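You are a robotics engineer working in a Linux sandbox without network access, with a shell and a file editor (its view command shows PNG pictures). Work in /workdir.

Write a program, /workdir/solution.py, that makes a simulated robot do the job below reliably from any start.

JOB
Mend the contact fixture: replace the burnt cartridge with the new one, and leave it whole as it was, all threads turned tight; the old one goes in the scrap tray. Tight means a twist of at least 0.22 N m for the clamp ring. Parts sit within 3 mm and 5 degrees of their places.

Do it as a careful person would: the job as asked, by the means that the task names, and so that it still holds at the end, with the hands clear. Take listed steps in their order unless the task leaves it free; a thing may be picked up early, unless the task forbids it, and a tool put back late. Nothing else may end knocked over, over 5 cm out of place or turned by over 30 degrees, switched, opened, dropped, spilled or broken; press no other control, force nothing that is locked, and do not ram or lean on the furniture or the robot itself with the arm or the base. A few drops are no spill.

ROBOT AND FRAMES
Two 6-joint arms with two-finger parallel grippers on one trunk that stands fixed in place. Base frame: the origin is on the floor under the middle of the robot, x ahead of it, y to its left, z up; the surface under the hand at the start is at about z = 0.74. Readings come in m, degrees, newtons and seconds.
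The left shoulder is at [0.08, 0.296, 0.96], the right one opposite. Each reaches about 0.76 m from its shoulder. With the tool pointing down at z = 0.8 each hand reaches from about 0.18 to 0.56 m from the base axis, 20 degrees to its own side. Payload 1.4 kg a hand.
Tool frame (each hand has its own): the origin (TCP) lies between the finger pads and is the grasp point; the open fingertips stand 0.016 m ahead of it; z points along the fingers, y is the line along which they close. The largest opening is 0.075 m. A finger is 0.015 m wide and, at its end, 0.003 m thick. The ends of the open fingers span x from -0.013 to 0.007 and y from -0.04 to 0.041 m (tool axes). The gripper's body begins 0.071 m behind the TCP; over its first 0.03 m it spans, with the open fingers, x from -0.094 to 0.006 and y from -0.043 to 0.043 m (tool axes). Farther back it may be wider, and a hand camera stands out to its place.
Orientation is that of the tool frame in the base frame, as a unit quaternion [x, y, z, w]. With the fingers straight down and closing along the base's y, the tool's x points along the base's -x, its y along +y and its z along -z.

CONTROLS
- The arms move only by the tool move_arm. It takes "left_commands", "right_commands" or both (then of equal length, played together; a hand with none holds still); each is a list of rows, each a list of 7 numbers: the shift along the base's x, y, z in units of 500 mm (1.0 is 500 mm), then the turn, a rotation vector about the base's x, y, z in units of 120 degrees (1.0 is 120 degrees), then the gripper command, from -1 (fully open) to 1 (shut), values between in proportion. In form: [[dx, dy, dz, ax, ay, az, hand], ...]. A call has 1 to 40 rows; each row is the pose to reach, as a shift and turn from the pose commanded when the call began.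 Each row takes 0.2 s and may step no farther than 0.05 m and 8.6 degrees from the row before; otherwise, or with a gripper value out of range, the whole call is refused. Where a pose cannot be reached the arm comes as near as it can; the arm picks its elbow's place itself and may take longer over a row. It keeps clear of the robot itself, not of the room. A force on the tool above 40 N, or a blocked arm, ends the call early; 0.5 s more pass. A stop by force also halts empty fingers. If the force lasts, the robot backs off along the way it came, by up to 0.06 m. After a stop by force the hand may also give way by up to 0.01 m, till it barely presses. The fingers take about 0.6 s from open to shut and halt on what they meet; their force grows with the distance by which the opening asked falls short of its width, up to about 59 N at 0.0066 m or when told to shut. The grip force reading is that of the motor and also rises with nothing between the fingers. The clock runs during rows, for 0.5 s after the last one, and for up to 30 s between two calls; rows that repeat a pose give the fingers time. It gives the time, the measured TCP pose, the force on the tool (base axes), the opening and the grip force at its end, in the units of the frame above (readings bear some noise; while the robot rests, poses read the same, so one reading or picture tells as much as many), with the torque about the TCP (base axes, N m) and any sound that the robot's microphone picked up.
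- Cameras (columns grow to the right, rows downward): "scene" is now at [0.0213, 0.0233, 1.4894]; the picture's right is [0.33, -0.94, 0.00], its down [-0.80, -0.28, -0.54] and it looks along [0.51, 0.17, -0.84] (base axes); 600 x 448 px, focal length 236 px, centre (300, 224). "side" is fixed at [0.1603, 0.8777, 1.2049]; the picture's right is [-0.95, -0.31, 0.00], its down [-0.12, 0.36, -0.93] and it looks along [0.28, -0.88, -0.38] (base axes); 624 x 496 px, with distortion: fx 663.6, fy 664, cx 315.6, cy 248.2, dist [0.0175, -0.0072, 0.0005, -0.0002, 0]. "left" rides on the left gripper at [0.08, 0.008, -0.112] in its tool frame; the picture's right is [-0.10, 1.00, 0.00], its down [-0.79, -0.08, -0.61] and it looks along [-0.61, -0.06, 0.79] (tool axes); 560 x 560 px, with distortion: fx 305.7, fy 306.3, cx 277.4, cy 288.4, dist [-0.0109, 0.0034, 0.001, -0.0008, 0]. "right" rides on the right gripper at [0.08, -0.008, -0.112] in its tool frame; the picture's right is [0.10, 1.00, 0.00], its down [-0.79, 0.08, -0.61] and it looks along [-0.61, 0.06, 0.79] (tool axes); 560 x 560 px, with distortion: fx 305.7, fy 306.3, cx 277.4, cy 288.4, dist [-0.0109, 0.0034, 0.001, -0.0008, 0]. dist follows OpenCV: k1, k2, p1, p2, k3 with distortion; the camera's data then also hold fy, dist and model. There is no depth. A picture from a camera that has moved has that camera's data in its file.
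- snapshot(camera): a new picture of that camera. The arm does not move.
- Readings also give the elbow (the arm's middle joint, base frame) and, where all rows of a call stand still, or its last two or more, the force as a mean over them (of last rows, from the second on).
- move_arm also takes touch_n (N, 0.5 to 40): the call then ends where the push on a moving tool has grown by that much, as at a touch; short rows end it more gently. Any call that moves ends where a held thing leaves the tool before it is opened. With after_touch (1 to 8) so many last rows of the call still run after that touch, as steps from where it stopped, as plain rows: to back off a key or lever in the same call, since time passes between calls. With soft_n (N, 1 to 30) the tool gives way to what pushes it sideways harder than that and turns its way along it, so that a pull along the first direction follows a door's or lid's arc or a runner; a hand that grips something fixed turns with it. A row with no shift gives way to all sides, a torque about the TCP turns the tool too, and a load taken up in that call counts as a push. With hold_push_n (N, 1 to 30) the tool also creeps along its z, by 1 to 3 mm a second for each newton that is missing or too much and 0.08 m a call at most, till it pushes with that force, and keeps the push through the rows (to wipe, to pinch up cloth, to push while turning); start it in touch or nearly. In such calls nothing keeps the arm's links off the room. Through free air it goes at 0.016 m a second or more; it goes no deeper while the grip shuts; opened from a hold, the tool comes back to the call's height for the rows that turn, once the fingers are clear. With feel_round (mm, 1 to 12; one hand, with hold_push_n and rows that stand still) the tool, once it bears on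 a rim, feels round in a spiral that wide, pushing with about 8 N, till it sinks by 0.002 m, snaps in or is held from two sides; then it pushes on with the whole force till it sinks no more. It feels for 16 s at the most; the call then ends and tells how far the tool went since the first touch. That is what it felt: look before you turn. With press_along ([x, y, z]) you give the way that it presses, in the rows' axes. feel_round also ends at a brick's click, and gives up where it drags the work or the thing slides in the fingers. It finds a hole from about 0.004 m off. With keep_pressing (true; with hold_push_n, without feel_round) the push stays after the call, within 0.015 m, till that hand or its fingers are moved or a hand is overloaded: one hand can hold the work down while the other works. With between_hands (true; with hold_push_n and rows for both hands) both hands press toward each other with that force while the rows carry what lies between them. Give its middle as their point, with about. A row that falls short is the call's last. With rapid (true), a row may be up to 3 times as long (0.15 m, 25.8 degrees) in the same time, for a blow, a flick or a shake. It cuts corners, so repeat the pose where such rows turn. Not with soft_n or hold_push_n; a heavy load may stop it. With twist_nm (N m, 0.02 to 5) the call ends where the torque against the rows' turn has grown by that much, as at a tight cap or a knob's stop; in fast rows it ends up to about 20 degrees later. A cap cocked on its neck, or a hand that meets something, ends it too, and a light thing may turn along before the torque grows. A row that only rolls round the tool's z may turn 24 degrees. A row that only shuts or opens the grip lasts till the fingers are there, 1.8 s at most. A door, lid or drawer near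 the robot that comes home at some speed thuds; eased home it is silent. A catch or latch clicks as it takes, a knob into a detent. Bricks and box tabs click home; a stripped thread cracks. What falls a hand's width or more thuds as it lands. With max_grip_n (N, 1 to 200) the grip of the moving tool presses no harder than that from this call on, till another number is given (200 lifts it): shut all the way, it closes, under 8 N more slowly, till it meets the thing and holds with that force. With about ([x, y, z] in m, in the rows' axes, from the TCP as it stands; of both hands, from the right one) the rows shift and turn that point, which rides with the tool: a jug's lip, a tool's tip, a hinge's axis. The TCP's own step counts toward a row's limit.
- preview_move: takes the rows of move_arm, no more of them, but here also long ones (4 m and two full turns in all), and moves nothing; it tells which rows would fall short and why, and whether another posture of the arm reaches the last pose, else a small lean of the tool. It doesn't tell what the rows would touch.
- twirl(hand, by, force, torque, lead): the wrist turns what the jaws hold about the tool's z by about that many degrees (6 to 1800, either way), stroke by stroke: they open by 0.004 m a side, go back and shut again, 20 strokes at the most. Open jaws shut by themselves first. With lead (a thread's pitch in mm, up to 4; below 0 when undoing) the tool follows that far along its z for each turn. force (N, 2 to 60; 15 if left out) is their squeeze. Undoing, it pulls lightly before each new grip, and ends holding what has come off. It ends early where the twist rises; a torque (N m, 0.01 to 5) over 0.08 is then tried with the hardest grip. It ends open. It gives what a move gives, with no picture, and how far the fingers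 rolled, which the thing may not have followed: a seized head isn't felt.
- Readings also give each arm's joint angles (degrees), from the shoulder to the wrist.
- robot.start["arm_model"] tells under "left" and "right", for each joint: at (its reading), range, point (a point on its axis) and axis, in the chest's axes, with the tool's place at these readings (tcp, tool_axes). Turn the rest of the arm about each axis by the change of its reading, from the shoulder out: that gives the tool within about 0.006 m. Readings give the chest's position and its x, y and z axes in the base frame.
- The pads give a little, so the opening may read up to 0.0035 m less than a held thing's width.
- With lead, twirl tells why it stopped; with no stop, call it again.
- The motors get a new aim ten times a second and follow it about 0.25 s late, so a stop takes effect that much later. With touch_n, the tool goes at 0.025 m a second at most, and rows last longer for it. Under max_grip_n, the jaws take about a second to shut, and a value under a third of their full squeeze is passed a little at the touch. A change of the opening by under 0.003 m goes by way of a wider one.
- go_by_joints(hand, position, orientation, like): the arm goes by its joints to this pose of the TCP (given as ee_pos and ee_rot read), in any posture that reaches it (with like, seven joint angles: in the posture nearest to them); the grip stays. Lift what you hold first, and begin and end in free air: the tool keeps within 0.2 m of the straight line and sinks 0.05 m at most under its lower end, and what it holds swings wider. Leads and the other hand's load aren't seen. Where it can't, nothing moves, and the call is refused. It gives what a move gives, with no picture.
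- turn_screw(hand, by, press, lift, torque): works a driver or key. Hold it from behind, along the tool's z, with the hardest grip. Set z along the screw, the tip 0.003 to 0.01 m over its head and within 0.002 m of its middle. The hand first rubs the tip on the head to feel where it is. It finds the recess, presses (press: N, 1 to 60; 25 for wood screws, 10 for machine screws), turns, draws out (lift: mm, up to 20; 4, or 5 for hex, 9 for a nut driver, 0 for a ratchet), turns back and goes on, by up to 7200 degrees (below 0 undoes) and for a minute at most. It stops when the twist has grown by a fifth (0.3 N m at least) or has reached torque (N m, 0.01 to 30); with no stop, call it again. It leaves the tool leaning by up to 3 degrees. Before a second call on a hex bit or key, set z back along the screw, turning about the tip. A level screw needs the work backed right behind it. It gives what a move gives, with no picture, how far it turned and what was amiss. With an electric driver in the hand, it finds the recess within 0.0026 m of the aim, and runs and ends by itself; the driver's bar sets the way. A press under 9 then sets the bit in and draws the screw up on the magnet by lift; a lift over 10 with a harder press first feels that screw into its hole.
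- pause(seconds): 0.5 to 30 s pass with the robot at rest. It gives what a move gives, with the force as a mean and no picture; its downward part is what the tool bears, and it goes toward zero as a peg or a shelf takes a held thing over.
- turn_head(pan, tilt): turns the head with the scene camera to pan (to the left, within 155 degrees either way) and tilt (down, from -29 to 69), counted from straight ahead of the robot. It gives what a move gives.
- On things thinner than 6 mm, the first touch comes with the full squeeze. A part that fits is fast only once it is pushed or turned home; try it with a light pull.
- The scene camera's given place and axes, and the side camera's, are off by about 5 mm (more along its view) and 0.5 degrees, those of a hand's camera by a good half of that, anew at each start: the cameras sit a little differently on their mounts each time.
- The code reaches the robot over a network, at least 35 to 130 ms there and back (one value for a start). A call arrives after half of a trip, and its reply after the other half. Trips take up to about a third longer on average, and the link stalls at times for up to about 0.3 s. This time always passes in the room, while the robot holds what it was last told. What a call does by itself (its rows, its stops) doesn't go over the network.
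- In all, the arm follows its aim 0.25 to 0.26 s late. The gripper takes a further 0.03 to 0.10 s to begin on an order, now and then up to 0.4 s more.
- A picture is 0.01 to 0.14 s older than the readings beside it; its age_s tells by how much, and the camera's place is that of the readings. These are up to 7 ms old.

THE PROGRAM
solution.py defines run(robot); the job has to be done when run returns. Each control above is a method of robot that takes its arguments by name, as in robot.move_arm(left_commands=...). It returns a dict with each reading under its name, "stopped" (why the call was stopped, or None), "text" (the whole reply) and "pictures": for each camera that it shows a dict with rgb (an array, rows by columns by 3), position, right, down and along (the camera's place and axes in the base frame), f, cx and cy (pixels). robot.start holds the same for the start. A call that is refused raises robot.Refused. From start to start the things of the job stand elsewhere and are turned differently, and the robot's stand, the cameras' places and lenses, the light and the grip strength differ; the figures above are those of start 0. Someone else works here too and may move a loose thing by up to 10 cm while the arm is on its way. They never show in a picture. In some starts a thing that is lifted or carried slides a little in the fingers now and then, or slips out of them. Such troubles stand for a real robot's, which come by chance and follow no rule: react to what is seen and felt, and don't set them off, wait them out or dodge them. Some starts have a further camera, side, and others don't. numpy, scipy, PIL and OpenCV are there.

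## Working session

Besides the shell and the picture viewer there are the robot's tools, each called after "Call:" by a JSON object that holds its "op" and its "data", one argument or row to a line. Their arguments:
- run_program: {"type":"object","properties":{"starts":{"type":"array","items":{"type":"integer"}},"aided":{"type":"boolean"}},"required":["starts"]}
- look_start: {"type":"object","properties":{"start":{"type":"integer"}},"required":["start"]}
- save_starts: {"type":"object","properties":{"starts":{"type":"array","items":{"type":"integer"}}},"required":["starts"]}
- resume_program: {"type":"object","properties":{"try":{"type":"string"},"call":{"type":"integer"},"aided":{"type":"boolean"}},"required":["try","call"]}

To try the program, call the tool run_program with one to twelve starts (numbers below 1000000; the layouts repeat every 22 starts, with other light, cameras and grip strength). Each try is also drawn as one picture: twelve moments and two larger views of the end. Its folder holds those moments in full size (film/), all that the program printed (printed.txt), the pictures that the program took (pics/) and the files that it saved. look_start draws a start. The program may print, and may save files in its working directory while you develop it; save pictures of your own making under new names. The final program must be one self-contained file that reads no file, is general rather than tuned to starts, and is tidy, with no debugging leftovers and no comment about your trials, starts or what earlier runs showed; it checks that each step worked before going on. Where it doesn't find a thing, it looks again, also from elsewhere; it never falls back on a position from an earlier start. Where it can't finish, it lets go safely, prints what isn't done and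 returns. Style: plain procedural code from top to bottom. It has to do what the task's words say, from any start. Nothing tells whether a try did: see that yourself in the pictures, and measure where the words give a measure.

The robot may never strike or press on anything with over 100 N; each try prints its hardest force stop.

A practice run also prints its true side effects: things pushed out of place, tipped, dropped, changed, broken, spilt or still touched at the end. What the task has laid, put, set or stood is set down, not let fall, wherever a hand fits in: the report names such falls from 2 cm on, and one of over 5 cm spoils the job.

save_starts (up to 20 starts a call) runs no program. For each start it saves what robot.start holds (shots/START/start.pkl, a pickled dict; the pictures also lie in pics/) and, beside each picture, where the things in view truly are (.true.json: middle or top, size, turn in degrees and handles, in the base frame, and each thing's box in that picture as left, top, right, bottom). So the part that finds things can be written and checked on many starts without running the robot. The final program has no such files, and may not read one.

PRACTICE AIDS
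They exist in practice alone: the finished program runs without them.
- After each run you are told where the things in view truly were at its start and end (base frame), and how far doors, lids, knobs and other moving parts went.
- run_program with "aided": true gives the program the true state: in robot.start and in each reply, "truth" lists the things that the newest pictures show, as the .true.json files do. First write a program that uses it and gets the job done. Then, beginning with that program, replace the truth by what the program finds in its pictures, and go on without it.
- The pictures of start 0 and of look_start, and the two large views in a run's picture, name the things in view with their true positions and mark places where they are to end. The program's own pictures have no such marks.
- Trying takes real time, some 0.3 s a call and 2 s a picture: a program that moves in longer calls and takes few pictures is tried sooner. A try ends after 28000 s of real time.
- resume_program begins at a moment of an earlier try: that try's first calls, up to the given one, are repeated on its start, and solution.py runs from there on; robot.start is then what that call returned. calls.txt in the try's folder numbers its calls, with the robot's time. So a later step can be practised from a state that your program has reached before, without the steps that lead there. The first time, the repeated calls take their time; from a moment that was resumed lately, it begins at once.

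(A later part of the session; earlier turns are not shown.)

```bash
cd /workdir; cat src/d_parts.py
```

```text
# ---------------------------------------------------------------- the loose things

def blue(rgb):
    return rgb[..., 2] - 1.9 * rgb[..., 0]


def brass(rgb):
    return (rgb[..., 0] + rgb[..., 1]) / 2 - 1.2 * rgb[..., 2]


def red(rgb):
    return rgb[..., 0] - 0.65 * (rgb[..., 1] + rgb[..., 2])


def dark(rgb):
    return -rgb[..., 2]


def new_part(name, colour, tint, shades, lying=90, **sizes):
    """A round part. Its frame has its origin in the middle of its foot and z along its axis; sizes come in mm.

    solids (radius, from, to) are its body; sides, feet and tops make its outline; marks are circles on its top and
    bores those that one sees through. It is gripped at the height grasp, where it is width wide. Put on the fixture,
    its foot passes a rim at the height mouth and comes to rest at the height seat. Its tint covers about patch by
    patch, at the height patch_height. shades are the least and the most that its body shows of each shade.
    """
    part = types.SimpleNamespace(name=name, colour=colour, tint=tint, shades=shades, lying=lying, place=None, seated=False)
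    vars(part).update({key: np.array(size) / 1000 for key, size in sizes.items()})
    part.height, part.radius = part.solids[:, 2].max(), part.solids[:, 0].max()
    part.hulls = np.array([np.vstack([circle(UP * z, radius, 16)[:, 0] for z in ends]) for radius, *ends in part.solids])
    part.holes = np.array([circle(UP * z, radius, 16)[:, 0] for radius, z in part.bores]).reshape(-1, 16, 3)
    return part


def name_things():
    cartridge = dict(solids=[(8, 0, 34), (2, 34, 41)], sides=[(8, 2, 32)], feet=[(7.8, 0.2)], tops=[(7.4, 33.7)], marks=[],
                     bores=[], grasp=36, pinch=24, width=16, mouth=50, seat=34, patch=23, patch_height=18)
    S.old = new_part("burnt cartridge", dark, (0.3, 0.17), [(0.17, 0.07, -3), (0.6, 0.35, -0.55)], **cartridge)
    S.new = new_part("new cartridge", brass, (0.28, 0.78), [(0.05, 0.33, -3), (0.6, 1.3, 2)], **cartridge)
    S.barrel = new_part("guide barrel", red, (0.65, 0.06), [(0.08, -0.03, -0.85), (0.7, 0.25, 2)], lying=95.7,
                        solids=[(16.5, 0, 3), (12, 3, 48)], sides=[(12, 8, 45)], feet=[(16.5, 0)], tops=[(11.5, 47.5)],
                        marks=[(8.95, 48), (-5.82, 48)], bores=[], grasp=36, pinch=30, width=24, mouth=68, seat=50, patch=10, patch_height=48)
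    S.ring = new_part("clamp ring", blue, (-0.57, -0.53), [(-1, -1, -3), (-0.24, -0.24, 1)],
                      solids=[(22.4, 0, 17)], sides=[(22.4, 1.5, 15.5)], feet=[(22.1, 0.3)], tops=[(21.9, 16.7)],
                      marks=[(12.8, 17)], bores=[(12.8, 17), (12.8, 11), (17, 0)], grasp=17, pinch=11, width=44.5, mouth=86, seat=46.5,
                      screwed_down=42, patch=38, patch_height=10)
    S.parts = [S.old, S.new, S.barrel, S.ring]
    S.tray = types.SimpleNamespace(name="scrap tray", tint=(1.22, 0.16), size=(0.1, 0.13), height=0.028, floor=0.004, place=None)
    S.holder = types.SimpleNamespace(name="spares holder", tint=(0.83, 0.91), size=(0.042, 0.076), height=0.018, place=None)


def body(part, T):
    """Points on the rims of a part at a pose."""
    return apply(T, part.hulls.reshape(-1, 3))


def middle(part):
    return apply(part.place, UP * part.height / 2)


def obstacles(without):
    """What is known to stand on the bench: a pose, the sides of a rectangle, a radius round that, and from and to what height."""
    things = [(S.fix, (0.076, 0.096), 0, 0, 0.009), (S.fix, (0.044, 0.044), 0, 0, 0.033), (S.fix, (0, 0), 0.017, 0, 0.05)]
    things += [(box.place, box.size, 0, 0, box.height) for box in (S.tray, S.holder) if box.place is not None]
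    for part in S.parts:
        if part is not without and part.place is not None:
            things += [(part.place, (0, 0), *solid) for solid in part.solids]
    return things


def room(points, without=None, bench=True):
    """The least gap between some points and anything known to stand on the bench, or the bench itself."""
    gap = points[:, 2].min() - BENCH if bench else np.inf
    for T, size, radius, low, high in obstacles(without):
        local = (points - T[:3, 3]) @ T[:3, :3]
        beside = np.linalg.norm(np.maximum(np.abs(local[:, :2]) - np.array(size) / 2, 0), axis=1) - radius
        gap = min(gap, np.maximum(beside, np.maximum(local[:, 2] - high, low - local[:, 2])).min())
    return gap


def part_edges(view, part, T):
    """The part's edge points in view, and for each whether the part's colour tells its two sides apart."""
    eye = view.camera[:3, 3]
    local = apply(inverse(T), eye)
    toward, distance = unit(local * [1, 1, 0]), np.hypot(*local[:2])
    outline, marks = [], []
    for radius, low, high in part.sides:
        lead = min(radius / distance, 0.99)
        for side in (1, -1):
            out = toward * lead + side * np.cross(UP, toward) * np.sqrt(1 - lead ** 2)
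            outline.append(segment(radius * out + UP * low, radius * out + UP * high, int((high - low) / 0.0016), -out))
    for circles, sign in ((part.feet, 1), (part.tops, -1)):
        for radius, z in circles:
            rim = circle(UP * z, radius, int(12 + radius * 1800), -1)
            facing = sign * np.sign(local[2] - z) * (rim[:, 0] @ toward / radius - min(radius / distance, 0.99))
            outline.append(rim[facing > 0.12])
    for radius, z in part.marks:
        if local[2] > z + 0.25 * distance:
            marks.append(circle(UP * z, abs(radius), int(12 + abs(radius) * 1800), -np.sign(radius)))
    edges = placed(T, np.vstack(outline + marks))
    coloured = (np.arange(len(edges)) < sum(map(len, outline))) != (part is S.barrel)
    seen = in_sight(view, view.camera, edges[:, 0], part)
    for radius, low, high in part.solids:
        seen &= ~behind_cylinder(edges[:, 0], eye, T, radius - 0.0012, low + 0.0008, high - 0.0008)
    return edges[seen], coloured[seen]


def fit_part(views, part, guess, spread, reach=16):
    """The part's pose from a guess that may be off by spread (three shifts, three turns), and how well it fits."""
    weights = 1.5 / np.array(spread)
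    images = [part.colour(view.rgb) for view in views]
    rows, shifts = [np.diag(weights[:3])], [np.zeros(3)]
    for view, image in zip(views, images):
        edges, coloured = part_edges(view, part, guess)
        if coloured.sum() >= 10:
            shifts += best_shifts(image, *in_picture(view.picture, view.camera, edges[coloured]), reach, 6.0, 1, 1.2)
            probes = project(view.picture, view.camera, edges[coloured, 0].mean(0) + 1e-3 * np.eye(4)[:, :3])
            rows.append((probes[:3] - probes[3]).T / 1e-3)
    if len(rows) == 1:
        return guess, 0
    fit = shifted(guess, np.linalg.lstsq(np.vstack(rows), np.concatenate(shifts), rcond=None)[0])
    for window in (6, 4, 2.5, 1.5, 1.5):
        matches, telling, total = [], [], 0
        for view, image in zip(views, images):
            edges, coloured = part_edges(view, part, fit)
            at, across = in_picture(view.picture, view.camera, edges)
            found, steep = find_edges(image, at, across, window)
            changed, strong = find_edges(view.rgb, at, across, window)
            found[~coloured] = changed[~coloured]
            good = np.where(coloured, steep > 5, (strong > 6) & (window < 3))
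            matches.append((view, apply(inverse(fit), edges[good, 0]), found[good], across[good]))
            telling.append(coloured[good])
            total += coloured.sum()

        def misses(step):
            moved = nudged(fit, step)
            off = [((project(view.picture, view.camera, apply(moved, points)) - found) * across).sum(1)
                   for view, points, found, across in matches]
            return np.concatenate(off + [step_between(guess, moved) * weights])
        step = refine(misses, window / 4)
        close = np.abs(misses(step)[:-6]) < 0.8
        fit = nudged(fit, step)
    return fit, (close & np.concatenate(telling)).sum() / max(total, 25)


def shades(view):
    """For each pixel, relative to the mat and as logarithms: red over green, green over blue, and brightness."""
    logs = np.log((view.rgb + 8) / (view.arm.white + 8))
    return np.dstack([logs[..., 0] - logs[..., 1], logs[..., 1] - logs[..., 2], logs.mean(2)])


def tinted(view, tint, tolerance):
    """The pixels of a tint, which is a pair of the first two shades."""
    return ((np.linalg.norm(shades(view)[..., :2] - tint, axis=2) < tolerance) & (view.mask == 0)).astype(np.uint8)


def on_bench(point):
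    """Whether a point lies in the part of the bench where the hands work."""
    return 0.19 < point[0] < 0.68 and min(apart(point, arm.points[0]) for arm in (S.left, S.right)) < 0.64


def patches(view, part, height):
    """Where patches of the part's tint and size lie if they are this high above the bench."""
    _, _, stats, centres = cv2.connectedComponentsWithStats(tinted(view, part.tint, 0.27))
    points = at_height(view.picture, view.camera, centres, BENCH + height)
    sizes = np.sqrt(stats[:, 4]) * np.linalg.norm(points - view.camera[:3, 3], axis=1) / view.picture["f"] / part.patch
    return [point for point, size in zip(points[1:], sizes[1:]) if 0.4 < size < 1.6 and on_bench(point)]


def spot_part(view, part):
    """Looks for a part that stands on the bench; tells whether it is there."""
    doubt = 0.0007 if view.sure else 0.0025
    spread, fits = [0.02, 0.02, doubt, 0.02, 0.02, 0.02], []
    for point in patches(view, part, part.patch_height) + ([] if part.place is None else [part.place[:3, 3]]):
        fit, share = fit_part([view], part, pose(over(point, 0)), spread)
        dev_part(view, part, fit, share, "spot")  #D
        if share > 0.55:
            fits.append((share - (0 if part.place is None else apart(fit[:3, 3], part.place[:3, 3])), fit))
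    if fits:
        part.place = pose(max(fits, key=lambda scored: scored[0])[1][:3, 3])
    return bool(fits)


def spot_box(view, box):
    """Looks for the tray or the holder; tells whether it is there."""
    mask = cv2.morphologyEx(tinted(view, box.tint, 0.3), cv2.MORPH_CLOSE, np.ones((5, 5), np.uint8))
    pieces = [piece[:, 0] for piece in cv2.findContours(mask, cv2.RETR_EXTERNAL, cv2.CHAIN_APPROX_NONE)[0] if len(piece) > 30]
    pieces = [at_height(view.picture, view.camera, piece, BENCH + box.height / 2) for piece in pieces]
    pieces = sorted((piece for piece in pieces if on_bench(piece.mean(0))), key=lambda piece: -np.ptp(piece, axis=0).sum())
    if not pieces:
        return False
    outline = np.vstack([piece for piece in pieces if apart(piece.mean(0), pieces[0].mean(0)) < box.size[1]])
    centre, sides, angle = cv2.minAreaRect(outline[:, :2].astype(np.float32))
    excess = np.sort(sides) - box.size
    dev_box(box, centre, excess)  #D
    if excess.min() < -0.012 or excess.max() > 0.05:
        return False
    box.place = pose(over(centre, 0), turn(UP * np.radians(angle + (90 if sides[0] > sides[1] else 0))))
    return True


# ---------------------------------------------------------------- finding a part that has fallen

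def covers(view, hulls, corner, shape):
    """The pixels of a window that each of some convex bodies covers."""
    images, pixels = np.zeros((len(hulls), *shape), np.uint8), project(view.picture, view.camera, hulls) - corner
    pixels -= 0.5 * unit(pixels - pixels.mean(1, keepdims=True) + 1e-9)
    for image, outline in zip(images, np.round(8 * pixels).astype(np.int32)):
        cv2.fillConvexPoly(image, cv2.convexHull(outline), 1, shift=3)
    return images


def likeness(view, part):
    """For each pixel: 2 if it looks like the part, 1 if else unlike the mat, 0 if like the mat, -1 if it tells nothing."""
    values, taken = shades(view), np.zeros(view.mask.shape, bool)
    like = ((values > part.shades[0]) & (values < part.shades[1])).all(2)
    if part is S.barrel:
        steep = cv2.morphologyEx(cv2.GaussianBlur(values[..., 2], (0, 0), 1), cv2.MORPH_GRADIENT, np.ones((3, 3))) > 0.07
        mirror = steep & (np.abs(values[..., :2] - 0.08).max(2) < 0.2)
        like |= cv2.erode(cv2.dilate((like | mirror).astype(np.uint8), np.ones((7, 7))), np.ones((9, 9))) > 0
    for T, size, radius, low, high in obstacles(part):
        rim = circle(0, radius + 0.002, 16)[:, 0]
        rim[:, :2] += np.sign(rim[:, :2] + 1e-9) * size / 2
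        taken |= covers(view, apply(T, np.vstack([rim + UP * low, rim + UP * high]))[None], 0, taken.shape)[0] > 0
    marks = np.where(like, 2, np.linalg.norm(values[..., :2], axis=2) > 0.1).astype(np.int8)
    marks[(view.mask > 0) | taken & (~like | (part is S.barrel))] = -1
    _, labels, stats, centres = cv2.connectedComponentsWithStats((marks > 0).astype(np.uint8))
    distances = np.linalg.norm(at_height(view.picture, view.camera, centres, BENCH + 0.02) - view.camera[:3, 3], axis=1)
    marks[(np.sqrt(stats[:, 4]) * distances / view.picture["f"] > 0.085)[labels] & (marks > 0)] = 1
    return marks


def windows(views, part, point):
    """What each view shows of a part round a point."""
    cuts = []
    for view in views:
        scale = view.picture["f"] / max(apply(inverse(view.camera), point)[2], 0.05)
        pixel, half = project(view.picture, view.camera, point).astype(int), int(0.06 * scale)
        if pixel.min() >= 0 and pixel.max() < len(view.mask):
            (left, top), (right, bottom) = np.maximum(pixel - half, 0), pixel + half
            band = np.ones((2 * int(0.006 * scale) + 1,) * 2, np.uint8)
            cuts.append((view, (left, top), likeness(view, part)[top:bottom, left:right], band))
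    return cuts


def overlap(cuts, part, T):
    """How well the part's silhouette at a pose agrees with the pictures, less something where nothing bears it."""
    common, either = 0, 100
    for view, corner, marks, band in cuts:
        drawn = covers(view, apply(T, part.hulls), corner, marks.shape).max(0)
        near = cv2.dilate(drawn, band) > 0
        if len(part.holes):
            drawn &= 1 - covers(view, apply(T, part.holes), corner, marks.shape).min(0)
        inside = marks[drawn > 0]
        common += np.count_nonzero(inside == 2) + 0.4 * np.count_nonzero(inside == 1)
        either += len(inside) - 0.55 * np.count_nonzero(inside < 0) + np.count_nonzero(near & (marks > 0) & (drawn == 0))
    points = body(part, T)
    return common / either - 20 * max(room(points, part) - 0.002, BENCH - points[:, 2].min(), 0)


def fit_shape(cuts, part, T, free, sizes):
    """Shifts and turns a pose in ever smaller steps while the overlap grows; gives both. Unless free, it keeps level."""
    best, ways = overlap(cuts, part, T), np.eye(6) if free else np.eye(6)[[0, 1, 5]]
    for size in sizes:
        for _ in range(8):
            before = best
            for step in np.vstack([ways, -ways]) * size:
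                moved = pose(step[:3]) @ about(apply(T, UP * part.height / 2), 40 * step[3:]) @ T
                score = overlap(cuts, part, moved)
                if score > best:
                    best, T = score, moved
            if best == before:
                break
    return best - 0.06 * free, T


def likely_places(views, part):
    """The few points at which most views show a patch that looks like the part."""
    axes = np.arange(0.15, 0.66, 0.005), np.arange(-0.6, 0.6, 0.005), BENCH + np.array([0.01, 0.025, 0.04, 0.06, 0.08, 0.1])
    grid = np.stack(np.meshgrid(*axes), -1).reshape(-1, 3)
    grid = grid[(grid[:, 2] < BENCH + 0.05) | (apart(grid, S.fix[:3, 3]) < 0.04)]
    votes, places = np.zeros(len(grid)), []
    for view in views:
        marks = likeness(view, part)
        near, far = cv2.GaussianBlur(1.0 * (marks == 2), (0, 0), 5), cv2.GaussianBlur(1.0 * (marks > 0), (0, 0), 22)
        votes += sample(near - 1.5 * far, project(view.picture, view.camera, grid))
    for _ in range(3):
        places.append(grid[votes.argmax()])
        votes[apart(grid, places[-1]) < 0.04] = -np.inf
    return places


def resting(part, R, point):
    """The pose of a part in an attitude, with its middle over a point and its lowest point as high as that."""
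    T = pose(point, R) @ pose(-UP * part.height / 2)
    return shifted(T, UP * (point[2] - body(part, T)[:, 2].min()))


def red_top(views, T):
    """Above 0 if the views show the barrel's red mark where a pose has it, below 0 if it is missing there."""
    mark, total = apply(T, circle(UP * S.barrel.height, 0.0074, 16)[:, 0]), 0
    for view in views:
        redness = np.percentile(sample(shades(view)[..., 0], project(view.picture, view.camera, mark)), 75)
        total += max(unit(view.camera[:3, 3] - mark.mean(0)) @ T[:3, 2], 0) * (min(redness, 0.45) - 0.27)
    return total / len(views)


def locate(views, part, points):
    """The pose near one of the points that best explains the views, on the bench or propped up, with its overlap first."""
    attitudes = [np.eye(3), turn([np.pi, 0, 0])] + [turn(level(yaw) * np.radians(part.lying)) for yaw in range(0, 360, 45)]
    fits = []
    for point in points:
        cuts = windows(views, part, point)
        for R in attitudes:
            for free, guess in ((False, resting(part, R, over(point, 0))), (True, pose(point, R) @ pose(-UP * part.height / 2))):
                fits.append((*fit_shape(cuts, part, guess, free, (0.006, 0.003, 0.0015)), free, cuts))
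    fits.sort(key=lambda fit: -fit[0])
    fits = [fit_shape(cuts, part, T, free, (0.001, 0.0005)) for _, T, free, cuts in fits[:8]]
    if part is S.barrel:
        fits = [(score + 0.6 * red_top(views, T), T) for score, T in fits]
    D.fits = fits  #D
    return max(fits, key=lambda fit: fit[0])
```

```bash
cd /workdir; cat src/e_move.py; cat dev/dbg.py; cat dev/mk.sh dev/final.sh dev/d3.sh dev/brief.sh
```

```text
# ---------------------------------------------------------------- moving among the things

def gripper_points(arm, width=None):
    hulls = gripper_hulls(arm, width)
    return np.vstack(hulls + [(hull + np.roll(hull, 1, 0)) / 2 for hull in hulls])


def travel(arm, goal, settle=False):
    """Takes the tool to a goal, no higher over the things on its way than it has to."""
    points = gripper_points(arm)
    if arm.held:
        load = np.vstack([body(arm.held, arm.in_hand), arm.in_hand[:3, 3]])
        points = np.vstack([points, load, load - 0.008 * UP @ arm.pose[:3, :3]])
    for height in np.arange(min(arm.pose[2, 3], goal[2, 3]), BENCH + 0.3, 0.006):
        A, B = (shifted(T, UP * max(height - T[2, 3], 0)) for T in (arm.pose, goal))
        if room(np.vstack([apply(T, points) for T in [A] + between(A, B, 0.012)]), arm.held) > 0.016:
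            break
    corners = [A] * int(A[2, 3] > arm.pose[2, 3] + 0.001) + [B] * int(B[2, 3] > goal[2, 3] + 0.001)
    move(arm, *corners, goal, stride=0.018 if arm.held else 0.03, settle=settle)


def glide(arm, goal):
    """Straight to a goal in short moves, each of which makes up for what the arm trailed before."""
    start, way, lag = arm.pose, step_between(arm.pose, goal), np.zeros(6)
    count = int(np.ceil(np.linalg.norm(way[:3]) / 0.007))
    for number in range(1, count + 1):
        target = nudged(start, way * number / count)
        move(arm, nudged(target, lag), stride=0.006)
        dev_note("glide", arm, target)  #D
        lag = np.clip(lag + 0.6 * step_between(arm.pose, target), -0.007, 0.007)


def bear_down(arm, farthest):
    """Lowers the tool till what it holds bears lightly on something."""
    lowest = arm.pose[2, 3] - farthest
    while arm.pose[2, 3] > lowest:
        before = arm.reading[2, 3]
        play(arm, between(arm.aim, shifted(arm.aim, -0.004 * UP), 0.003))
        if arm.reading[2, 3] - arm.aim[2, 3] > 0.008 and before - arm.reading[2, 3] < 0.001:
            return
    raise Mishap(f"the {arm.held.name} found nothing to stand on")


def go_home(arm):
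    travel(arm, tool_pose([0.3, arm.side * 0.3, BENCH + 0.21], -arm.side * 15, 15))


def go_watch(arm):
    """Puts a hand where its camera sees the fixture from the side."""
    heading = outward(arm, S.fix[:3, 3])
    travel(arm, tool_pose(over(S.fix[:3, 3] - 0.15 * level(heading), 0.14), heading, 35))


def viewpoint(arm, point, heading):
    """A pose from which a hand's camera sees a point closely and clear of the fingers."""
    options = []
    for lean in (10, 20, 30, 40, 50):
        for distance in (0.17, 0.21, 0.25):
            T = tool_pose(point, heading, lean) @ pose(distance * np.array([0.27, 0, -0.96]) - arm.mount[:3, 3])
            risk = 3000 * max(0.025 - room(apply(T, gripper_points(arm))), 0)
            options.append((min(strain(arm, T), 100) + risk + 0.3 * lean + 100 * distance, T))
    return min(options, key=lambda option: option[0])[1]


def grasp_pose(part, heading, lean, place=None):
    point = apply(part.place if place is None else place, UP * part.grasp)
    return tool_pose(point - 0.004 * level(heading), heading, lean)


def carrying_pose(arm, point):
    """The tool's pose that has the held part over a point as it is to stand there."""
    T = pose(point) @ arm.stance @ inverse(arm.in_hand)
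    return about(point, UP * np.radians(outward(arm, point) + arm.swing + 90 - bearing(T[:3, 1]))) @ T


def choose_grip(part, goal, arms):
    """The hand, heading and lean with which a part is best taken from where it is to a goal."""
    options = []
    for arm in arms:
        fingers = gripper_points(arm, part.width + 0.03)
        for lean in (22, 27, 32, 38, 44, 50):
            there = grasp_pose(part, outward(arm, goal), lean, pose(goal))
            cost = lean + max(strain(arm, there), strain(arm, shifted(there, 0.04 * UP))) + 20 * apart(goal, arm.points[0])
            for swing in (0, 20, -20, 40, -40, 60, -60) if cost < np.inf else ():
                heading = outward(arm, part.place[:3, 3]) + swing
                T = grasp_pose(part, heading, lean)
                sight = np.linspace(apply(part.place, UP * 0.008), (T @ arm.mount)[:3, 3], 20)
                effort = max(strain(arm, T), strain(arm, shifted(T, 0.05 * UP))) + 0.1 * abs(swing)
                risk = 3000 * max(0.012 - room(apply(T, fingers), part), 0) + 8 * (room(sight, part) < 0.004)
                options.append((cost + effort + risk, arm, heading, lean))
    if not options or min(option[0] for option in options) == np.inf:
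        raise Trouble(f"the {part.name} is out of reach")
    return min(options, key=lambda option: option[0])[1:]


def righting_grips(arm, part):
    """The grips that a hand can take on a fallen part: a cost, the tool's pose, and the width between the fingers."""
    axis, out, grips = part.place[:3, 2], outward(arm, middle(part)), []
    for heading in bearing(axis) + np.arange(0, 360, 90) if abs(axis[2]) < 0.9 else out + np.arange(-60, 61, 30):
        across = abs(axis @ level(heading + 90)) < 0.5
        width, point = (2 * part.radius, apply(part.place, UP * part.pinch)) if across else (part.height, middle(part))
        fingers = gripper_points(arm, width + 0.014)
        for lean in range(-38, 53, 6):
            T = tool_pose(point, heading, lean) @ pose(-0.008 * UP)
            while room(apply(T, fingers), part) < 0.0005:
                T = shifted(T, 0.001 * UP)
            depth = point[2] - apply(T, gripper_hulls(arm)[0])[:, 2].min()
            effort = max(strain(arm, T), strain(arm, shifted(T, 0.05 * UP))) + 40 * apart(point, arm.points[0])
            if depth > 0 and effort < np.inf:
                grips.append((effort + 15000 * max(0.005 - depth, 0), T, width))
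    return grips


def choose_righting(part):
    """The hand and grip that get a fallen part nearest to standing, and the attitude and swing for putting it down."""
    options = []
    for arm in (S.left, S.right):
        for cost, T, width in righting_grips(arm, part):
            heading = bearing(T[:3, 1]) - 90
            lean = np.degrees(np.arctan2(T[:3, 2] @ level(heading), -T[2, 2]))
            if width == part.height:
                options.append((cost + 60 + 0.2 * abs(lean - 15), arm, T, width, part.place[:3, :3], 0))
                continue
            pitch = np.degrees(np.arctan2(part.place[:3, 2] @ level(heading), part.place[2, 2]))
            swing = 80 * np.sign(np.sin(np.radians(heading - outward(arm, middle(part)))) + 1e-6)
            for goal in (0, part.lying, -part.lying):
                change = (pitch - goal + 180) % 360 - 180
                if -45 <= lean + change <= 58:
                    attitude = turn(-T[:3, 1] * np.radians(change)) @ part.place[:3, :3]
                    awkward = 0.2 * max(abs(lean - 7), abs(lean + change - 7))
                    options.append((cost + awkward + (45 if goal else 0), arm, T, width, attitude, swing))
    if not options:
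        raise Trouble(f"the fingers cannot get at the {part.name}")
    return min(options, key=lambda option: option[0])[1:]


def free_spot(arm):
    """A clear place for the held part on the bench in front of the fixture."""
    part, centre, options = arm.held, S.fix[:3, 3], []
    fingers = gripper_points(arm, part.width + 0.03)
    loose = [middle(each) for each in S.parts if each.place is not None and not each.seated and each is not part]
    for x in np.arange(centre[0] - 0.06, 0.29, -0.02):
        for y in centre[1] + np.arange(-0.16, 0.17, 0.02):
            point = over([x, y], 0)
            gaps = (room(point[None] + 0.002 * UP, part, False) - 0.03,
                    room(apply(carrying_pose(arm, point), fingers), part, False),
                    min([apart(point, place) for place in loose] + [1]) - 0.065)
            aside = abs(outward(arm, point) - outward(arm, centre))
            cramped = max(0.3 - apart(point, arm.points[0]), apart(point, arm.points[0]) - 0.48, 0)
            options.append((apart(point, centre) + 0.001 * aside + 5 * (max(0.03 - min(gaps), 0) + cramped), tuple(point)))
    for _, point in sorted(options):
        if all(strain(arm, carrying_pose(arm, over(point, height))) < 15 for height in (0, 0.05)):
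            return np.array(point)
    raise Trouble(f"there is no place for the {part.name}")


# ---- development only
import pickle as _pk, copy as _cp
np.set_printoptions(precision=3,suppress=True,linewidth=200)
D=types.SimpleNamespace(out=None,calls=0,n=0,truth={},keep=True)
def dev_log(*a):
    if D.out is None:D.out=open('out.txt','w')
    print(f"[{S.now.get('time_s',0):.0f}s c{D.calls}]",*a,file=D.out,flush=True)
log=dev_log
def mm(step): return np.r_[step[:3]*1e3,np.degrees(step[3:])].round(1)
def st(arm): return f"w {opening(arm)*1e3:.1f} g {S.now[arm.name+'_grip_force']} F {S.now[arm.name+'_wrist_force']} T {S.now[arm.name+'_torque']} off {mm(step_between(arm.aim,arm.reading))}"
def _truth(r):
    for t in r.get('truth',[]) or []:
        if 'centre' in t:D.truth[t['name']]=t
def tr(*names): return [(n[:6],t['centre'],t['yaw'],t['tilt']) for n in names for t in [D.truth.get(n)] if t]
def dev_sent(arm,aims,options,r):
    D.calls+=1;D.last=r
    if r['stopped']:log('STOP',arm.name,r['stopped'],st(arm))
    for line in r['text'].split('\n'):
        if any(w in line.lower() for w in('sound','hear','thud','click','crack','short','could not','microphone')):log('TEXT',line[:250])
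def dev_snapped(r):
    D.calls+=1;_truth(r)
def dev_look(view,camera,count,share):
    log('look',view.arm.name,f'k{D.n+1}',count,round(share,2),mm(step_between(view.arm.pose,camera@inverse(view.arm.mount))))
def _state():
    return {a:b for a,b in vars(S).items() if a not in('robot','now')},{a:b for a,b in S.now.items() if a not in('pictures','arm_model')}
class _P(_pk.Pickler):
    def persistent_id(self,o): return o.__name__ if isinstance(o,types.FunctionType) and o.__name__ in('blue','brass','red','dark') else None
class _U(_pk.Unpickler):
    def persistent_load(self,n): return globals()[n]
def dev_keep(view):
    D.n+=1;view.n=D.n
    if D.keep:
        with open(f'k{D.n:03d}.pkl','wb') as f:_P(f).dump((_state(),{a:b for a,b in vars(view).items() if a not in('rgb','mask')},D.truth))
def dev_off(part,T):
    t=D.truth.get(part.name)
    if not t or not hasattr(D,'fix'):return ''
    return f"err {(apply(inverse(S.fix)@T,UP*part.height/2)-(np.array(t['centre'])-D.fix)).round(4)*1e3} tilt {tilt(T):.1f}/{t['tilt']}"
def dev_part(view,part,fit,share,tag):
    log('  ',tag,part.name,round(share,2),(fit[:3,3]-S.fix[:3,3]).round(4)*1e3,dev_off(part,fit),'chg' if part.place is not None else '',mm(step_between(part.place,fit)) if part.place is not None else '')
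def dev_box(box,middle,excess):
    t=D.truth.get(box.name)
    log('  ',box.name,np.round(middle,3),'excess',excess,'err',(apply(inverse(S.fix),over(middle,0))[:2]-(np.array(t['centre'])-D.fix)[:2]).round(4)*1e3 if t and hasattr(D,'fix') else '')
def dev_note(tag,arm,target):
    log('  ',tag,mm(step_between(target,arm.pose)),st(arm))
def dev_begin():
    _truth(S.now)
    if 'clamp ring' in D.truth:D.fix=np.array(D.truth['clamp ring']['centre'])*[1,1,0]+UP*.74
def ckpt(name):
    with open(f'ck_{name}.pkl','wb') as f:_P(f).dump((_state(),{a:b for a,b in vars(D).items() if a not in('out','last')}))
    log('CKPT',name,D.calls)
def restore(robot,path):
    (s,now),d=_U(open(path,'rb')).load();vars(S).update(s);S.now=now;S.robot=robot;vars(D).update(d)
def dev_true(*parts):
    return ' '.join(f"{p.name[:5]} foot {((np.array(t['centre'])-D.fix-UP*p.height/2)*1e3).round(1)} tilt {t['tilt']} yaw {t['yaw']}" for p in parts for t in [D.truth.get(p.name)] if t)
def dev_foot(part): return (apply(inverse(S.fix),part.place[:3,3])*1e3).round(1)
def dev_rows(arm,rows):
    # practice only: let go of the held part after so many rows, to rehearse the recovery
    plan=getattr(D,'drop',{})
    if arm.held and plan.get(arm.held.name):
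        todo=plan[arm.held.name]
        if todo[0]<len(rows):
            for r in rows[max(todo[0],0):]:r[6]=1-2*(arm.held.width+.008)/.075
            k=len(rows)-max(todo[0],0);n=min(max(5-k,0),40-len(rows));rows+= [list(rows[-1]) for _ in range(n)]
            m=min(5,40-len(rows));rows+=[rows[-1][:6]+[1.0] for _ in range(m)]
            log('DROP',arm.held.name,dev_foot(arm.held),todo.pop(0),len(rows))
        else:todo[0]-=len(rows)
def dev_lie(part,T):
    t=D.truth.get(part.name);m=apply(inverse(S.fix)@T,UP*part.height/2)
    return f"mid {(m*1e3).round(0)} tilt {tilt(T):.0f} top->{bearing(T[:3,2]):.0f}"+(f" err {((m-(np.array(t['centre'])-D.fix))*1e3).round(0)} true tilt {t['tilt']}" if t and hasattr(D,'fix') else '')
def dev_plan(arm,part,T):
    h=bearing(T[:3,1])-90
    return f"swing {(h-outward(arm,T[:3,3])+180)%360-180:.0f} lean {np.degrees(np.arctan2(T[:3,2]@level(h),-T[2,2])):.0f} z {(T[2,3]-BENCH)*1e3:.0f}"
#!/bin/bash
cd /workdir; cat src/[a-f]_*.py dev/dbg.py - > solution.py; python -c "import ast;ast.parse(open('/workdir/solution.py').read())"
#!/bin/bash
cd /workdir; cat src/[a-f]_*.py | grep -v '#D$' > solution.py; python -m pyflakes solution.py 2>/dev/null; python -c "import ast;ast.parse(open('/workdir/solution.py').read())"; wc -l solution.py
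export OMP_NUM_THREADS=1 OPENBLAS_NUM_THREADS=1; cd /workdir; (timeout 560 python dev/d3.py 0 "$@" > /tmp/o0 2>&1 & timeout 560 python dev/d3.py 1 "$@" > /tmp/o1 2>&1; wait); cat /tmp/o0 /tmp/o1
python - <<'F'
import sys,pickle;sys.path.insert(0,'dev')
from sheet import sheet
sheet(pickle.load(open('/tmp/ims0.pkl','rb'))+pickle.load(open('/tmp/ims1.pkl','rb')),10,'v/a.png',.78)
F
#!/bin/bash
# brief.sh runs...
for r in "$@"; do echo "=== $r"; grep -E 'MISHAP|TROUBLE|STOP|TEXT|RECOVER|PICK|twists|shaken|held2|held1|seated|intray|   down|jaws' /workdir/runs/$r/out.txt | grep -v 'torque grew' | sed -e 's/ F \[.*//' -e 's/ chg .*//' | cut -c1-${W:-170}; done
```

```bash
cd /workdir; sed -n 1,300p src/f_job.py
```

```text
# ---------------------------------------------------------------- getting to know the scene

def calibrate_camera(arm):
    """Finds how a hand's camera sits, with the open fingers in front of the plain mat."""
    set_jaws(arm, 0.075)
    fits = []
    for x, y, heading in ((0.27, 0.29, 20), (0.25, 0.24, -10), (0.26, 0.33, 40)):
        move(arm, tool_pose([x, arm.side * y, BENCH + 0.17], arm.side * heading, -3))
        fits.append(fit_mount(new_view(arm)))
        dev_log("mount", arm.name, mm(step_between(arm.given_mount, fits[-1][0])), fits[-1][1])  #D
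        if fits[-1][1] > 0.88:
            break
    arm.mount = max(fits, key=lambda fit: fit[1])[0]


def lookouts(arm):
    """Poses from which a hand's camera overlooks the bench."""
    return [tool_pose([x, arm.side * y, BENCH + height], arm.side * heading, lean) for x, y, height, heading, lean in
            ((0.32, 0.18, 0.27, 0, 16), (0.38, 0.27, 0.25, -25, 24), (0.27, 0.2, 0.25, 0, 3), (0.36, 0.32, 0.24, 15, 18))]


def mat_colour(view):
    grid = np.stack(np.meshgrid(np.arange(0.33, 0.56, 0.01), np.arange(-0.35, 0.35, 0.01), BENCH), -1).reshape(-1, 3)
    pixels = project(view.picture, view.camera, grid)
    x, y = np.round(pixels[sample(view.mask, pixels) < 0.1]).astype(int).T
    colours = view.rgb[y, x]
    return np.median(colours[colours.sum(1) > np.percentile(colours.sum(1), 40)], 0)


def seat(part, height):
    part.place, part.seated = pose(over(S.fix[:3, 3], height)), True


def set_fixture(point, yaw):
    S.fix = pose(over(point, 0), turn(UP * np.radians(yaw)))
    for part, height in ((S.old, S.old.seat), (S.barrel, S.barrel.seat), (S.ring, S.ring.screwed_down)):
        seat(part, height)


def spot_fixture(view):
    """Looks for the fixture under anything of the clamp ring's blue; tells whether it is there."""
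    for point in patches(view, S.ring, 0.052):
        for yaw in (0, 20, -20, 40, -40, 60, -60, 80, -80):
            set_fixture(point, yaw)
            camera, count, share = fit_fixture(view, True)
            dev_log("fixture?", point, yaw, count, round(share, 2))  #D
            if count >= 80 and share > 0.7:
                found = view.camera @ inverse(camera) @ S.fix
                set_fixture(found[:3, 3], bearing(found[:3, 0]))
                return True
    return False


def find_fixture():
    for left, right in zip(lookouts(S.left), lookouts(S.right)):
        move(S.left, left)
        move(S.right, right)
        views = [new_view(S.left), new_view(S.right)]
        for view in views:
            view.arm.white = mat_colour(view)
        if any(spot_fixture(view) for view in views):
            return
    raise Trouble("the fixture is not to be seen")


def calibrate_arm(arm):
    """Learns how a hand's readings err, by looking at the fixture from several sides."""
    go_home(other(arm))
    centre = S.fix[:3, 3]
    swings = (0, 45, -45) if arm is S.worker else (0, 25, -25)
    for swing, back, height in [(0, 0.11, 0.18)] + [(swing, 0.035, 0.15) for swing in swings]:
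        heading = outward(arm, centre) + swing
        poses = [tool_pose(over(centre - back * level(heading), height), heading, lean) for lean in (22, 30, 38, 46)]
        move(arm, min(poses, key=lambda T: strain(arm, T)))
        look(arm)
    if len(arm.sightings) < 3:
        raise Trouble(f"the {arm.name} hand's camera does not make out the fixture")


def overview():
    """Views of the bench from one lookout after the other, taken with the hands that are free."""
    for number in range(4):
        for arm in (S.left, S.right):
            if not arm.held:
                travel(arm, lookouts(arm)[number])
                yield look(arm)


def find_tray():
    if not any(spot_box(view, S.tray) for view in overview()):
        raise Trouble("the scrap tray is not to be seen")


def survey():
    for arm in (S.left, S.right):
        calibrate_camera(arm)
    find_fixture()
    S.worker = min(S.right, S.left, key=lambda arm: apart(S.fix[:3, 3], arm.points[0]))
    for arm in (S.left, S.right):
        look_round(arm)
    if S.tray.place is None:
        find_tray()
    if S.new.place is None:
        any(spot_part(view, S.new) for view in overview())
    calibrate_arm(other(S.worker))
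    calibrate_arm(S.worker)


# ---------------------------------------------------------------- taking and putting down

def foot(part):
    """How high a part's foot is above the bench."""
    return part.place[2, 3] - BENCH


def top(part):
    return body(part, part.place)[:, 2].max()


def fallen(part):
    return tilt(part.place) > 15


def on_fixture(part):
    return apart(middle(part), S.fix[:3, 3]) < 0.03


def top_of_stack():
    return max([BENCH + 0.05] + [top(part) for part in S.parts if part.seated])


def in_tray(part):
    inside = apply(inverse(S.tray.place), middle(part))
    return (np.abs(inside[:2]) < np.array(S.tray.size) / 2).all() and inside[2] < 0.03


def look_round(arm):
    """A new view, with which the places of the things on the bench are brought up to date."""
    view = look(arm)
    for box in (S.tray, S.holder):
        spot_box(view, box)
    for part in (S.new, S.barrel, S.ring):
        if not part.seated and part is not S.left.held and part is not S.right.held:
            spot_part(view, part)


def see_again(arm, part):
    """Makes sure that a part is still where it was taken to be."""
    view, before = look(arm), part.place[:3, 3]
    if on_fixture(part):
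        return
    if not spot_part(view, part):
        part.place = None
        raise Mishap(f"the {part.name} is not where it was")
    if apart(before, part.place[:3, 3]) > 0.015:
        raise Mishap(f"the {part.name} has been moved")


def reach_round(arm, part, heading, lean):
    """Brings the open fingers round a part."""
    go_home(other(arm))
    set_jaws(arm, part.width + 0.028)
    clear = max(top_of_stack() if on_fixture(part) else 0, top(part)) + 0.035
    goal = grasp_pose(part, heading, lean)
    travel(arm, shifted(goal, UP * (clear - goal[2, 3])))
    see_again(arm, part)
    move(arm, shifted(grasp_pose(part, heading, lean), UP * (clear - 0.012 - goal[2, 3])), stride=0.015)
    for _ in range(4):
        move(arm, grasp_pose(part, heading, lean), stride=0.012, settle=True)
        see_again(arm, part)
        dev_note("reach", arm, grasp_pose(part, heading, lean))  #D
        if np.abs(step_between(arm.pose, grasp_pose(part, heading, lean))[:3]).max() < 0.0017:
            break


def grip(arm, part, least, most):
    """Shuts the fingers on a part, which is to be about least to most wide between them."""
    set_jaws(arm, 0, 45)
    dev_log("gripped", part.name, st(arm))  #D
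    if not least - 0.004 < opening(arm) < most + 0.002:
        part.place, part.seated = None, False
        raise Mishap(f"the fingers missed the {part.name}")


def take(arm, part, stance=np.eye(4), swing=0):
    """Notes that the fingers hold a part in the middle between them, and how it is to be put down."""
    arm.held, arm.in_hand, part.seated = part, inverse(arm.pose) @ part.place, False
    arm.in_hand[1, 3] -= apply(arm.in_hand, UP * part.height / 2)[1]
    arm.stance, arm.swing = stance, swing


def lift(arm):
    """Lifts the held part straight off the bench or the fixture."""
    part = arm.held
    if on_fixture(part):
        glide(arm, shifted(arm.pose, UP * max(top_of_stack() + 0.004 - body(part, part.place)[:, 2].min(), 0.001)))
    else:
        move(arm, shifted(arm.pose, 0.022 * UP), stride=0.008)


def ring_pose(arm, swing):
    return grasp_pose(S.ring, outward(arm, S.fix[:3, 3]) + swing, 24)


def swing_aims(arm, start, end, push=0.0):
    """Commanded poses that swing the tool about the fixture's axis, aiming lower than the ring by push."""
    count = int(np.ceil(abs(end - start) / 6.3))
    goals = [shifted(ring_pose(arm, start + (end - start) * share), -UP * push) for share in eased(count)]
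    aims = [aim_for(arm, goal) for goal in goals]
    return between(arm.aim, aims[0], 0.01, 8) + aims[1:]


def unscrew_ring(arm):
    """Undoes the ring stroke by stroke, till a light pull lifts it."""
    ring = S.ring
    reach_round(arm, ring, outward(arm, S.fix[:3, 3]) - 60, 24)
    for _ in range(20):
        grip(arm, ring, ring.width, ring.width)
        play(arm, swing_aims(arm, -60, 60))
        seat(ring, min(foot(ring) + 0.0005, ring.seat))
        before = arm.pose[2, 3]
        move(arm, shifted(ring_pose(arm, 60), 0.015 * UP), stride=0.006)
        dev_log("stroke rise", round(1000 * (arm.pose[2, 3] - before), 1), st(arm))  #D
        if arm.pose[2, 3] - before > 0.005:
            ring.place = shifted(ring.place, UP * (arm.pose[2, 3] - before))
            look(arm)
            return
        move(arm, ring_pose(arm, 60), stride=0.01)
        set_jaws(arm, ring.width + 0.022)
        play(arm, swing_aims(arm, 60, -60))
    raise Trouble("the clamp ring does not come loose")


def pick_up(part, goal, arms):
    """Picks a part up with one of these hands, to take it to a goal; gives the hand that has it."""
    if part is S.ring and on_fixture(part) and foot(part) < part.seat + 0.004:
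        arm = S.worker
        unscrew_ring(arm)
    else:
        arm, heading, lean = choose_grip(part, goal, arms)
        dev_log("PICK", part.name, arm.name, round(heading - outward(arm, part.place[:3, 3])), lean)  #D
        reach_round(arm, part, heading, lean)
        grip(arm, part, part.width, part.width)
    take(arm, part)
    lift(arm)
    return arm


def measure_held(arm):
    """Finds from both hands' cameras how a part sits in the fingers; tells whether they made it out."""
    part, views = arm.held, [look(arm), look(other(arm))]
    for reach in (16, 36):
        fit, share = fit_part(views, part, part.place, [reach / 4000] * 3 + [reach / 320] * 3, reach)
        dev_part(views, part, fit, share, "held2")  #D
        if share > 0.5:
            part.place, arm.in_hand = fit, inverse(arm.pose) @ fit
            return True
    return False


def let_go(arm):
    """Takes the push off and opens the fingers."""
    play(arm, between(arm.aim, arm.reading, 0.004))
    arm.held, arm.sag = None, np.zeros(6)
    set_jaws(arm, opening(arm) + 0.028)


def withdraw(arm, part):
    height = max(top(part), top_of_stack() if on_fixture(part) else 0) + 0.04
    move(arm, shifted(arm.pose, UP * (height - arm.pose[2, 3])), stride=0.015)


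def set_down(arm, point):
    part = arm.held
    travel(arm, carrying_pose(arm, point + 0.02 * UP))
    look(arm)
    move(arm, carrying_pose(arm, point + 0.006 * UP), stride=0.006)
    bear_down(arm, 0.025)
    dev_note("down", arm, carrying_pose(arm, point))  #D
    let_go(arm)
    part.place = resting(part, part.place[:3, :3], np.r_[middle(part)[:2], point[2]])
    withdraw(arm, part)


def lay_aside(arm):
    """Puts the held part down on a clear place on the bench."""
    point = None
    for _ in range(3):
        look_round(other(arm) if point is None else arm)
        before, point = point, free_spot(arm)
        dev_log("SPOT", point)  #D
        if before is not None and apart(before, point) < 0.025:
            break
        travel(arm, carrying_pose(arm, point + 0.05 * UP))
    set_down(arm, point)


# ---------------------------------------------------------------- taking the fixture apart
```

```bash
cd /workdir; sed -n 300,580p src/f_job.py
```

```text
# ---------------------------------------------------------------- taking the fixture apart

def take_off(part):
    arm = pick_up(part, S.fix[:3, 3], [S.worker])
    lay_aside(arm)
    see_again(arm, part)


def scrap_old():
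    arm = pick_up(S.old, S.tray.place[:3, 3], (S.left, S.right))
    for _ in range(4):
        point = S.tray.place[:3, 3]
        travel(arm, carrying_pose(arm, over(point, 0.045)))
        if not spot_box(look(arm), S.tray):
            find_tray()
        elif apart(point, S.tray.place[:3, 3]) < 0.02:
            break
    set_down(arm, over(S.tray.place[:3, 3], S.tray.floor))
    spot_box(look(arm), S.tray)
    if not in_tray(S.old):
        raise Mishap("the burnt cartridge is not in the tray")


# ---------------------------------------------------------------- putting it together again

def line_up(arm, point):
    for _ in range(3):
        move(arm, carrying_pose(arm, point), stride=0.008, settle=True)
        look(arm)
        dev_note("line", arm, carrying_pose(arm, point))  #D
        if apart(arm.held.place[:3, 3], point) < 0.0011:
            break


def enter(arm, centre):
    """Lowers the held part onto the fixture till it has passed the rim that it must get over or into."""
    part = arm.held
    hover = over(centre, part.mouth + 0.006)
    for _ in range(6):
        if not measure_held(arm) or strain(arm, carrying_pose(arm, hover)) == np.inf:
            break
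        line_up(arm, hover)
        move(arm, carrying_pose(arm, over(centre - 0.0006 * level(outward(arm, centre)), part.mouth - 0.01)), stride=0.004)
        dev_log("  entered?", dev_foot(part), st(arm))  #D
        if foot(part) > part.mouth - 0.003:
            play(arm, shaken(arm, arm.aim))
            dev_log("  shaken", dev_foot(part), st(arm))  #D
        if foot(part) < part.mouth - 0.003:
            return
        glide(arm, carrying_pose(arm, hover))
    raise Mishap(f"the {part.name} does not go on with this grip")


def spot_seated(part, height, least):
    """Looks from both hands for a part on the fixture, with its foot about this high; notes whether it sits square there."""
    views = [look(S.left), look(S.right)]
    fit, share = fit_part(views, part, pose(over(S.fix[:3, 3], height)), [0.002, 0.002, 0.004, 0.03, 0.03, 0.03])
    dev_part(views, part, fit, share, "seated")  #D
    part.place = fit if share > least else None
    part.seated = share > least and apart(fit[:3, 3], S.fix[:3, 3]) < 0.0028 and abs(foot(part) - height) < 0.002 and tilt(fit) < 4


def check_seated(part, height):
    spot_seated(part, height, 0.35)
    if not part.seated:
        part.place = None
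        raise Mishap(f"the {part.name} does not sit right")


def put_on(part):
    """Fetches a part and lowers it onto the fixture, with the other hand watching."""
    arm = pick_up(part, over(S.fix[:3, 3], top_of_stack() - BENCH), (S.left, S.right))
    travel(arm, carrying_pose(arm, over(S.fix[:3, 3], top_of_stack() - BENCH + 0.022)), settle=True)
    go_watch(other(arm))
    under = [each for each in S.parts if each.seated]
    enter(arm, apply(under[-1].place, UP * under[-1].height) if under else S.fix[:3, 3])
    glide(arm, carrying_pose(arm, over(S.fix[:3, 3], part.seat + 0.004)))
    bear_down(arm, 0.015)
    look(arm)
    dev_log("  down", dev_foot(part), dev_true(part), st(arm))  #D
    if foot(part) > part.seat + 0.004:
        raise Mishap(f"the {part.name} does not go all the way down")
    let_go(arm)
    seat(part, part.seat)
    withdraw(arm, part)
    check_seated(part, part.seat)


def feel_tight(arm, swing):
    """Turns the ring on in small steps till it takes about twice the twist asked for; tells whether it did."""
    twists = [0, 0]
    while swing > -70 and np.mean(twists[-2:]) < 0.45:
        swing -= 2
        play(arm, between(arm.aim, aim_for(arm, ring_pose(arm, swing))) * 3)
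        twists.append(S.now[arm.name + "_torque"][2])
    dev_log("twists", twists, round(swing), st(arm))  #D
    return np.mean(twists[-2:]) >= 0.45


def ring_swing(arm):
    return (bearing(arm.pose[:3, 1]) - 90 - outward(arm, S.fix[:3, 3]) + 180) % 360 - 180


def tighten_ring():
    """Screws the ring down stroke by stroke. Where it does not get tight at its seat, it is taken off again."""
    arm, ring, tight = S.worker, S.ring, False
    reach_round(arm, ring, outward(arm, S.fix[:3, 3]) + 60, 24)
    for _ in range(14):
        grip(arm, ring, ring.width, ring.width)
        if send(arm, swing_aims(arm, 60, -60, 0.003), twist_nm=0.25):
            tight = feel_tight(arm, ring_swing(arm))
        swing = ring_swing(arm)
        seat(ring, max(foot(ring) - 0.0015 * (60 - swing) / 360, ring.screwed_down))
        dev_log("stroke", round(swing), dev_foot(ring), st(arm))  #D
        play(arm, between(arm.aim, arm.reading, 0.004))
        set_jaws(arm, ring.width + 0.022)
        if tight:
            break
        play(arm, swing_aims(arm, swing, 60))
    withdraw(arm, ring)
    go_watch(other(arm))
    check_seated(ring, foot(ring))
    if not tight or foot(ring) > ring.screwed_down + 0.0015:
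        ring.seated = False
        raise Mishap("the clamp ring did not take its thread")
    S.tight = True


# ---------------------------------------------------------------- mending a mishap

def look_closely(part, guess):
    """Makes out, from two close views, how a part lies that is about at a guessed pose; tells whether it is there."""
    point = apply(guess, UP * part.height / 2)
    arm = min(S.left, S.right, key=lambda arm: apart(point, arm.points[0]))
    go_home(other(arm))
    along = (bearing(guess[:3, 2]) - outward(arm, point) + 90) % 180 - 90 if abs(guess[2, 2]) < 0.9 else 0
    part.place, views = guess, []
    for swing in np.clip(along, -45, 45) + np.array([25, -25]) * np.sign(along + 0.1):
        travel(arm, viewpoint(arm, point, outward(arm, point) + swing))
        views.append(look(arm))
    score, fit = locate([view for view in views if view.sure] or views[:1], part, [point])
    dev_log("CLOSE", part.name, round(score, 2), dev_lie(part, fit))  #D
    part.place = fit if score > 0.42 else None
    return part.place is not None


def find(part):
    """Looks for a part that is not where it was: on its seat first, then anywhere and in any attitude."""
    views = list(overview())
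    for box in (S.tray, S.holder):
        any(spot_box(view, box) for view in views)
    for arm in (S.left, S.right):
        go_watch(arm)
    spot_seated(part, part.seat, 0.5)
    if part.seated:
        return
    part.place = None
    fits = sorted((locate(views, part, [point]) for point in likely_places(views, part)), key=lambda fit: -fit[0])
    dev_log("FAR", part.name, [(round(score, 2), dev_lie(part, fit)) for score, fit in fits])  #D
    if not any(look_closely(part, fit) for score, fit in fits if score > 0.25):
        any(spot_part(view, part) for view in views)


def turn_up(part):
    """Picks a fallen part up and puts it down standing, or at least so that it can be stood up next."""
    arm, goal, width, attitude, swing = choose_righting(part)
    dev_log("RIGHTING", part.name, arm.name, dev_plan(arm, part, goal), width, round(tilt(pose(0, attitude))), swing)  #D
    go_home(other(arm))
    set_jaws(arm, width + 0.014)
    travel(arm, shifted(goal, 0.06 * UP))
    score, fit = fit_shape(windows([look(arm)], part, middle(part)), part, part.place, False, (0.004, 0.002, 0.001))
    dev_log("  again", round(score, 2), mm(step_between(part.place, fit)), dev_lie(part, fit))  #D
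    if score < 0.2:
        part.place = None
        raise Mishap(f"the {part.name} is not where it was")
    goal = shifted(goal, apply(fit, UP * part.height / 2) - middle(part))
    move(arm, shifted(goal, 0.028 * UP), stride=0.012, settle=True)
    look(arm)
    glide(arm, goal)
    part.place = shifted(part.place, apply(fit, UP * part.height / 2) - middle(part))
    grip(arm, part, min(part.width, width), width)
    take(arm, part, resting(part, attitude, np.zeros(3)), swing)
    lift(arm)
    lay_aside(arm)
    if not look_closely(part, part.place):
        raise Mishap(f"the {part.name} did not stay where it was put")


def free_hand(arm):
    """Puts down what a hand still holds, and lifts the hand clear of the things round it."""
    if slipped(arm):
        arm.held.place, arm.held, arm.sag = None, None, np.zeros(6)
    if arm.held:
        lift(arm)
        lay_aside(arm)
    set_jaws(arm, opening(arm) + 0.02)
    move(arm, shifted(arm.pose, UP * max(BENCH + 0.14 - arm.pose[2, 3], 0.001)), stride=0.015)


def recover():
    """Frees the hands, finds what has been lost and stands up what has fallen."""
    for arm in (S.left, S.right):
        free_hand(arm)
    for part in S.parts[1:] if S.scrapped else S.parts:
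        if part.place is None:
            find(part)
        if part.place is None:
            raise Mishap(f"the {part.name} is not to be seen")
        for _ in range(5):
            if fallen(part) and not in_tray(part):
                ckpt(str(D.calls))  #D
                turn_up(part)
        if fallen(part) and not in_tray(part):
            raise Mishap(f"the {part.name} does not stay standing")


# ---------------------------------------------------------------- the job

def mend():
    """Does, in their order, the steps that are still to be done."""
    if not S.scrapped:
        for part in (S.ring, S.barrel):
            if on_fixture(part):
                ckpt(str(D.calls))  #D
                take_off(part)
        if not in_tray(S.old):
            ckpt(str(D.calls))  #D
            scrap_old()
        S.scrapped = True
    for part in (S.new, S.barrel, S.ring):
        if not part.seated:
            ckpt(str(D.calls))  #D
            put_on(part)
    ckpt(str(D.calls))  #D
    tighten_ring()


def work():
    for attempt in range(10):
        try:
            if attempt or S.new.place is None:
                recover()
            return mend()
        except Mishap as mishap:
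            print(f"Mishap: {mishap}.")
            dev_log("MISHAP", mishap)  #D
    raise Trouble("too much went wrong")


def leave():
    """Sets down whatever a hand still holds, and takes the hands away from the work."""
    for arm in (S.left, S.right):
        try:
            free_hand(arm)
            go_home(arm)
        except Trouble as trouble:
            print(f"The {arm.name} hand did not get clear: {trouble}.")


def steps_left():
    steps = [("put the burnt cartridge in the scrap tray", S.scrapped), ("put the new cartridge in", S.new.seated),
             ("put the guide barrel back", S.new.seated and S.barrel.seated), ("screw the clamp ring tight", S.tight)]
    return [step for step, done in steps if not done]


def run(robot):
    S.robot, S.now, S.fix, S.scrapped, S.tight = robot, dict(robot.start), None, False, False
    S.left, S.right = new_arm("left"), new_arm("right")
    name_things()
    dev_begin()  #D
    try:
        survey()
        work()
    except Trouble as trouble:
        print(f"Giving up: {trouble}.")
        dev_log("TROUBLE", trouble)  #D
    if S.fix is not None:
        leave()
    print(f"Not done: {'; '.join(steps_left())}." if steps_left() else "The fixture is mended.")
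```

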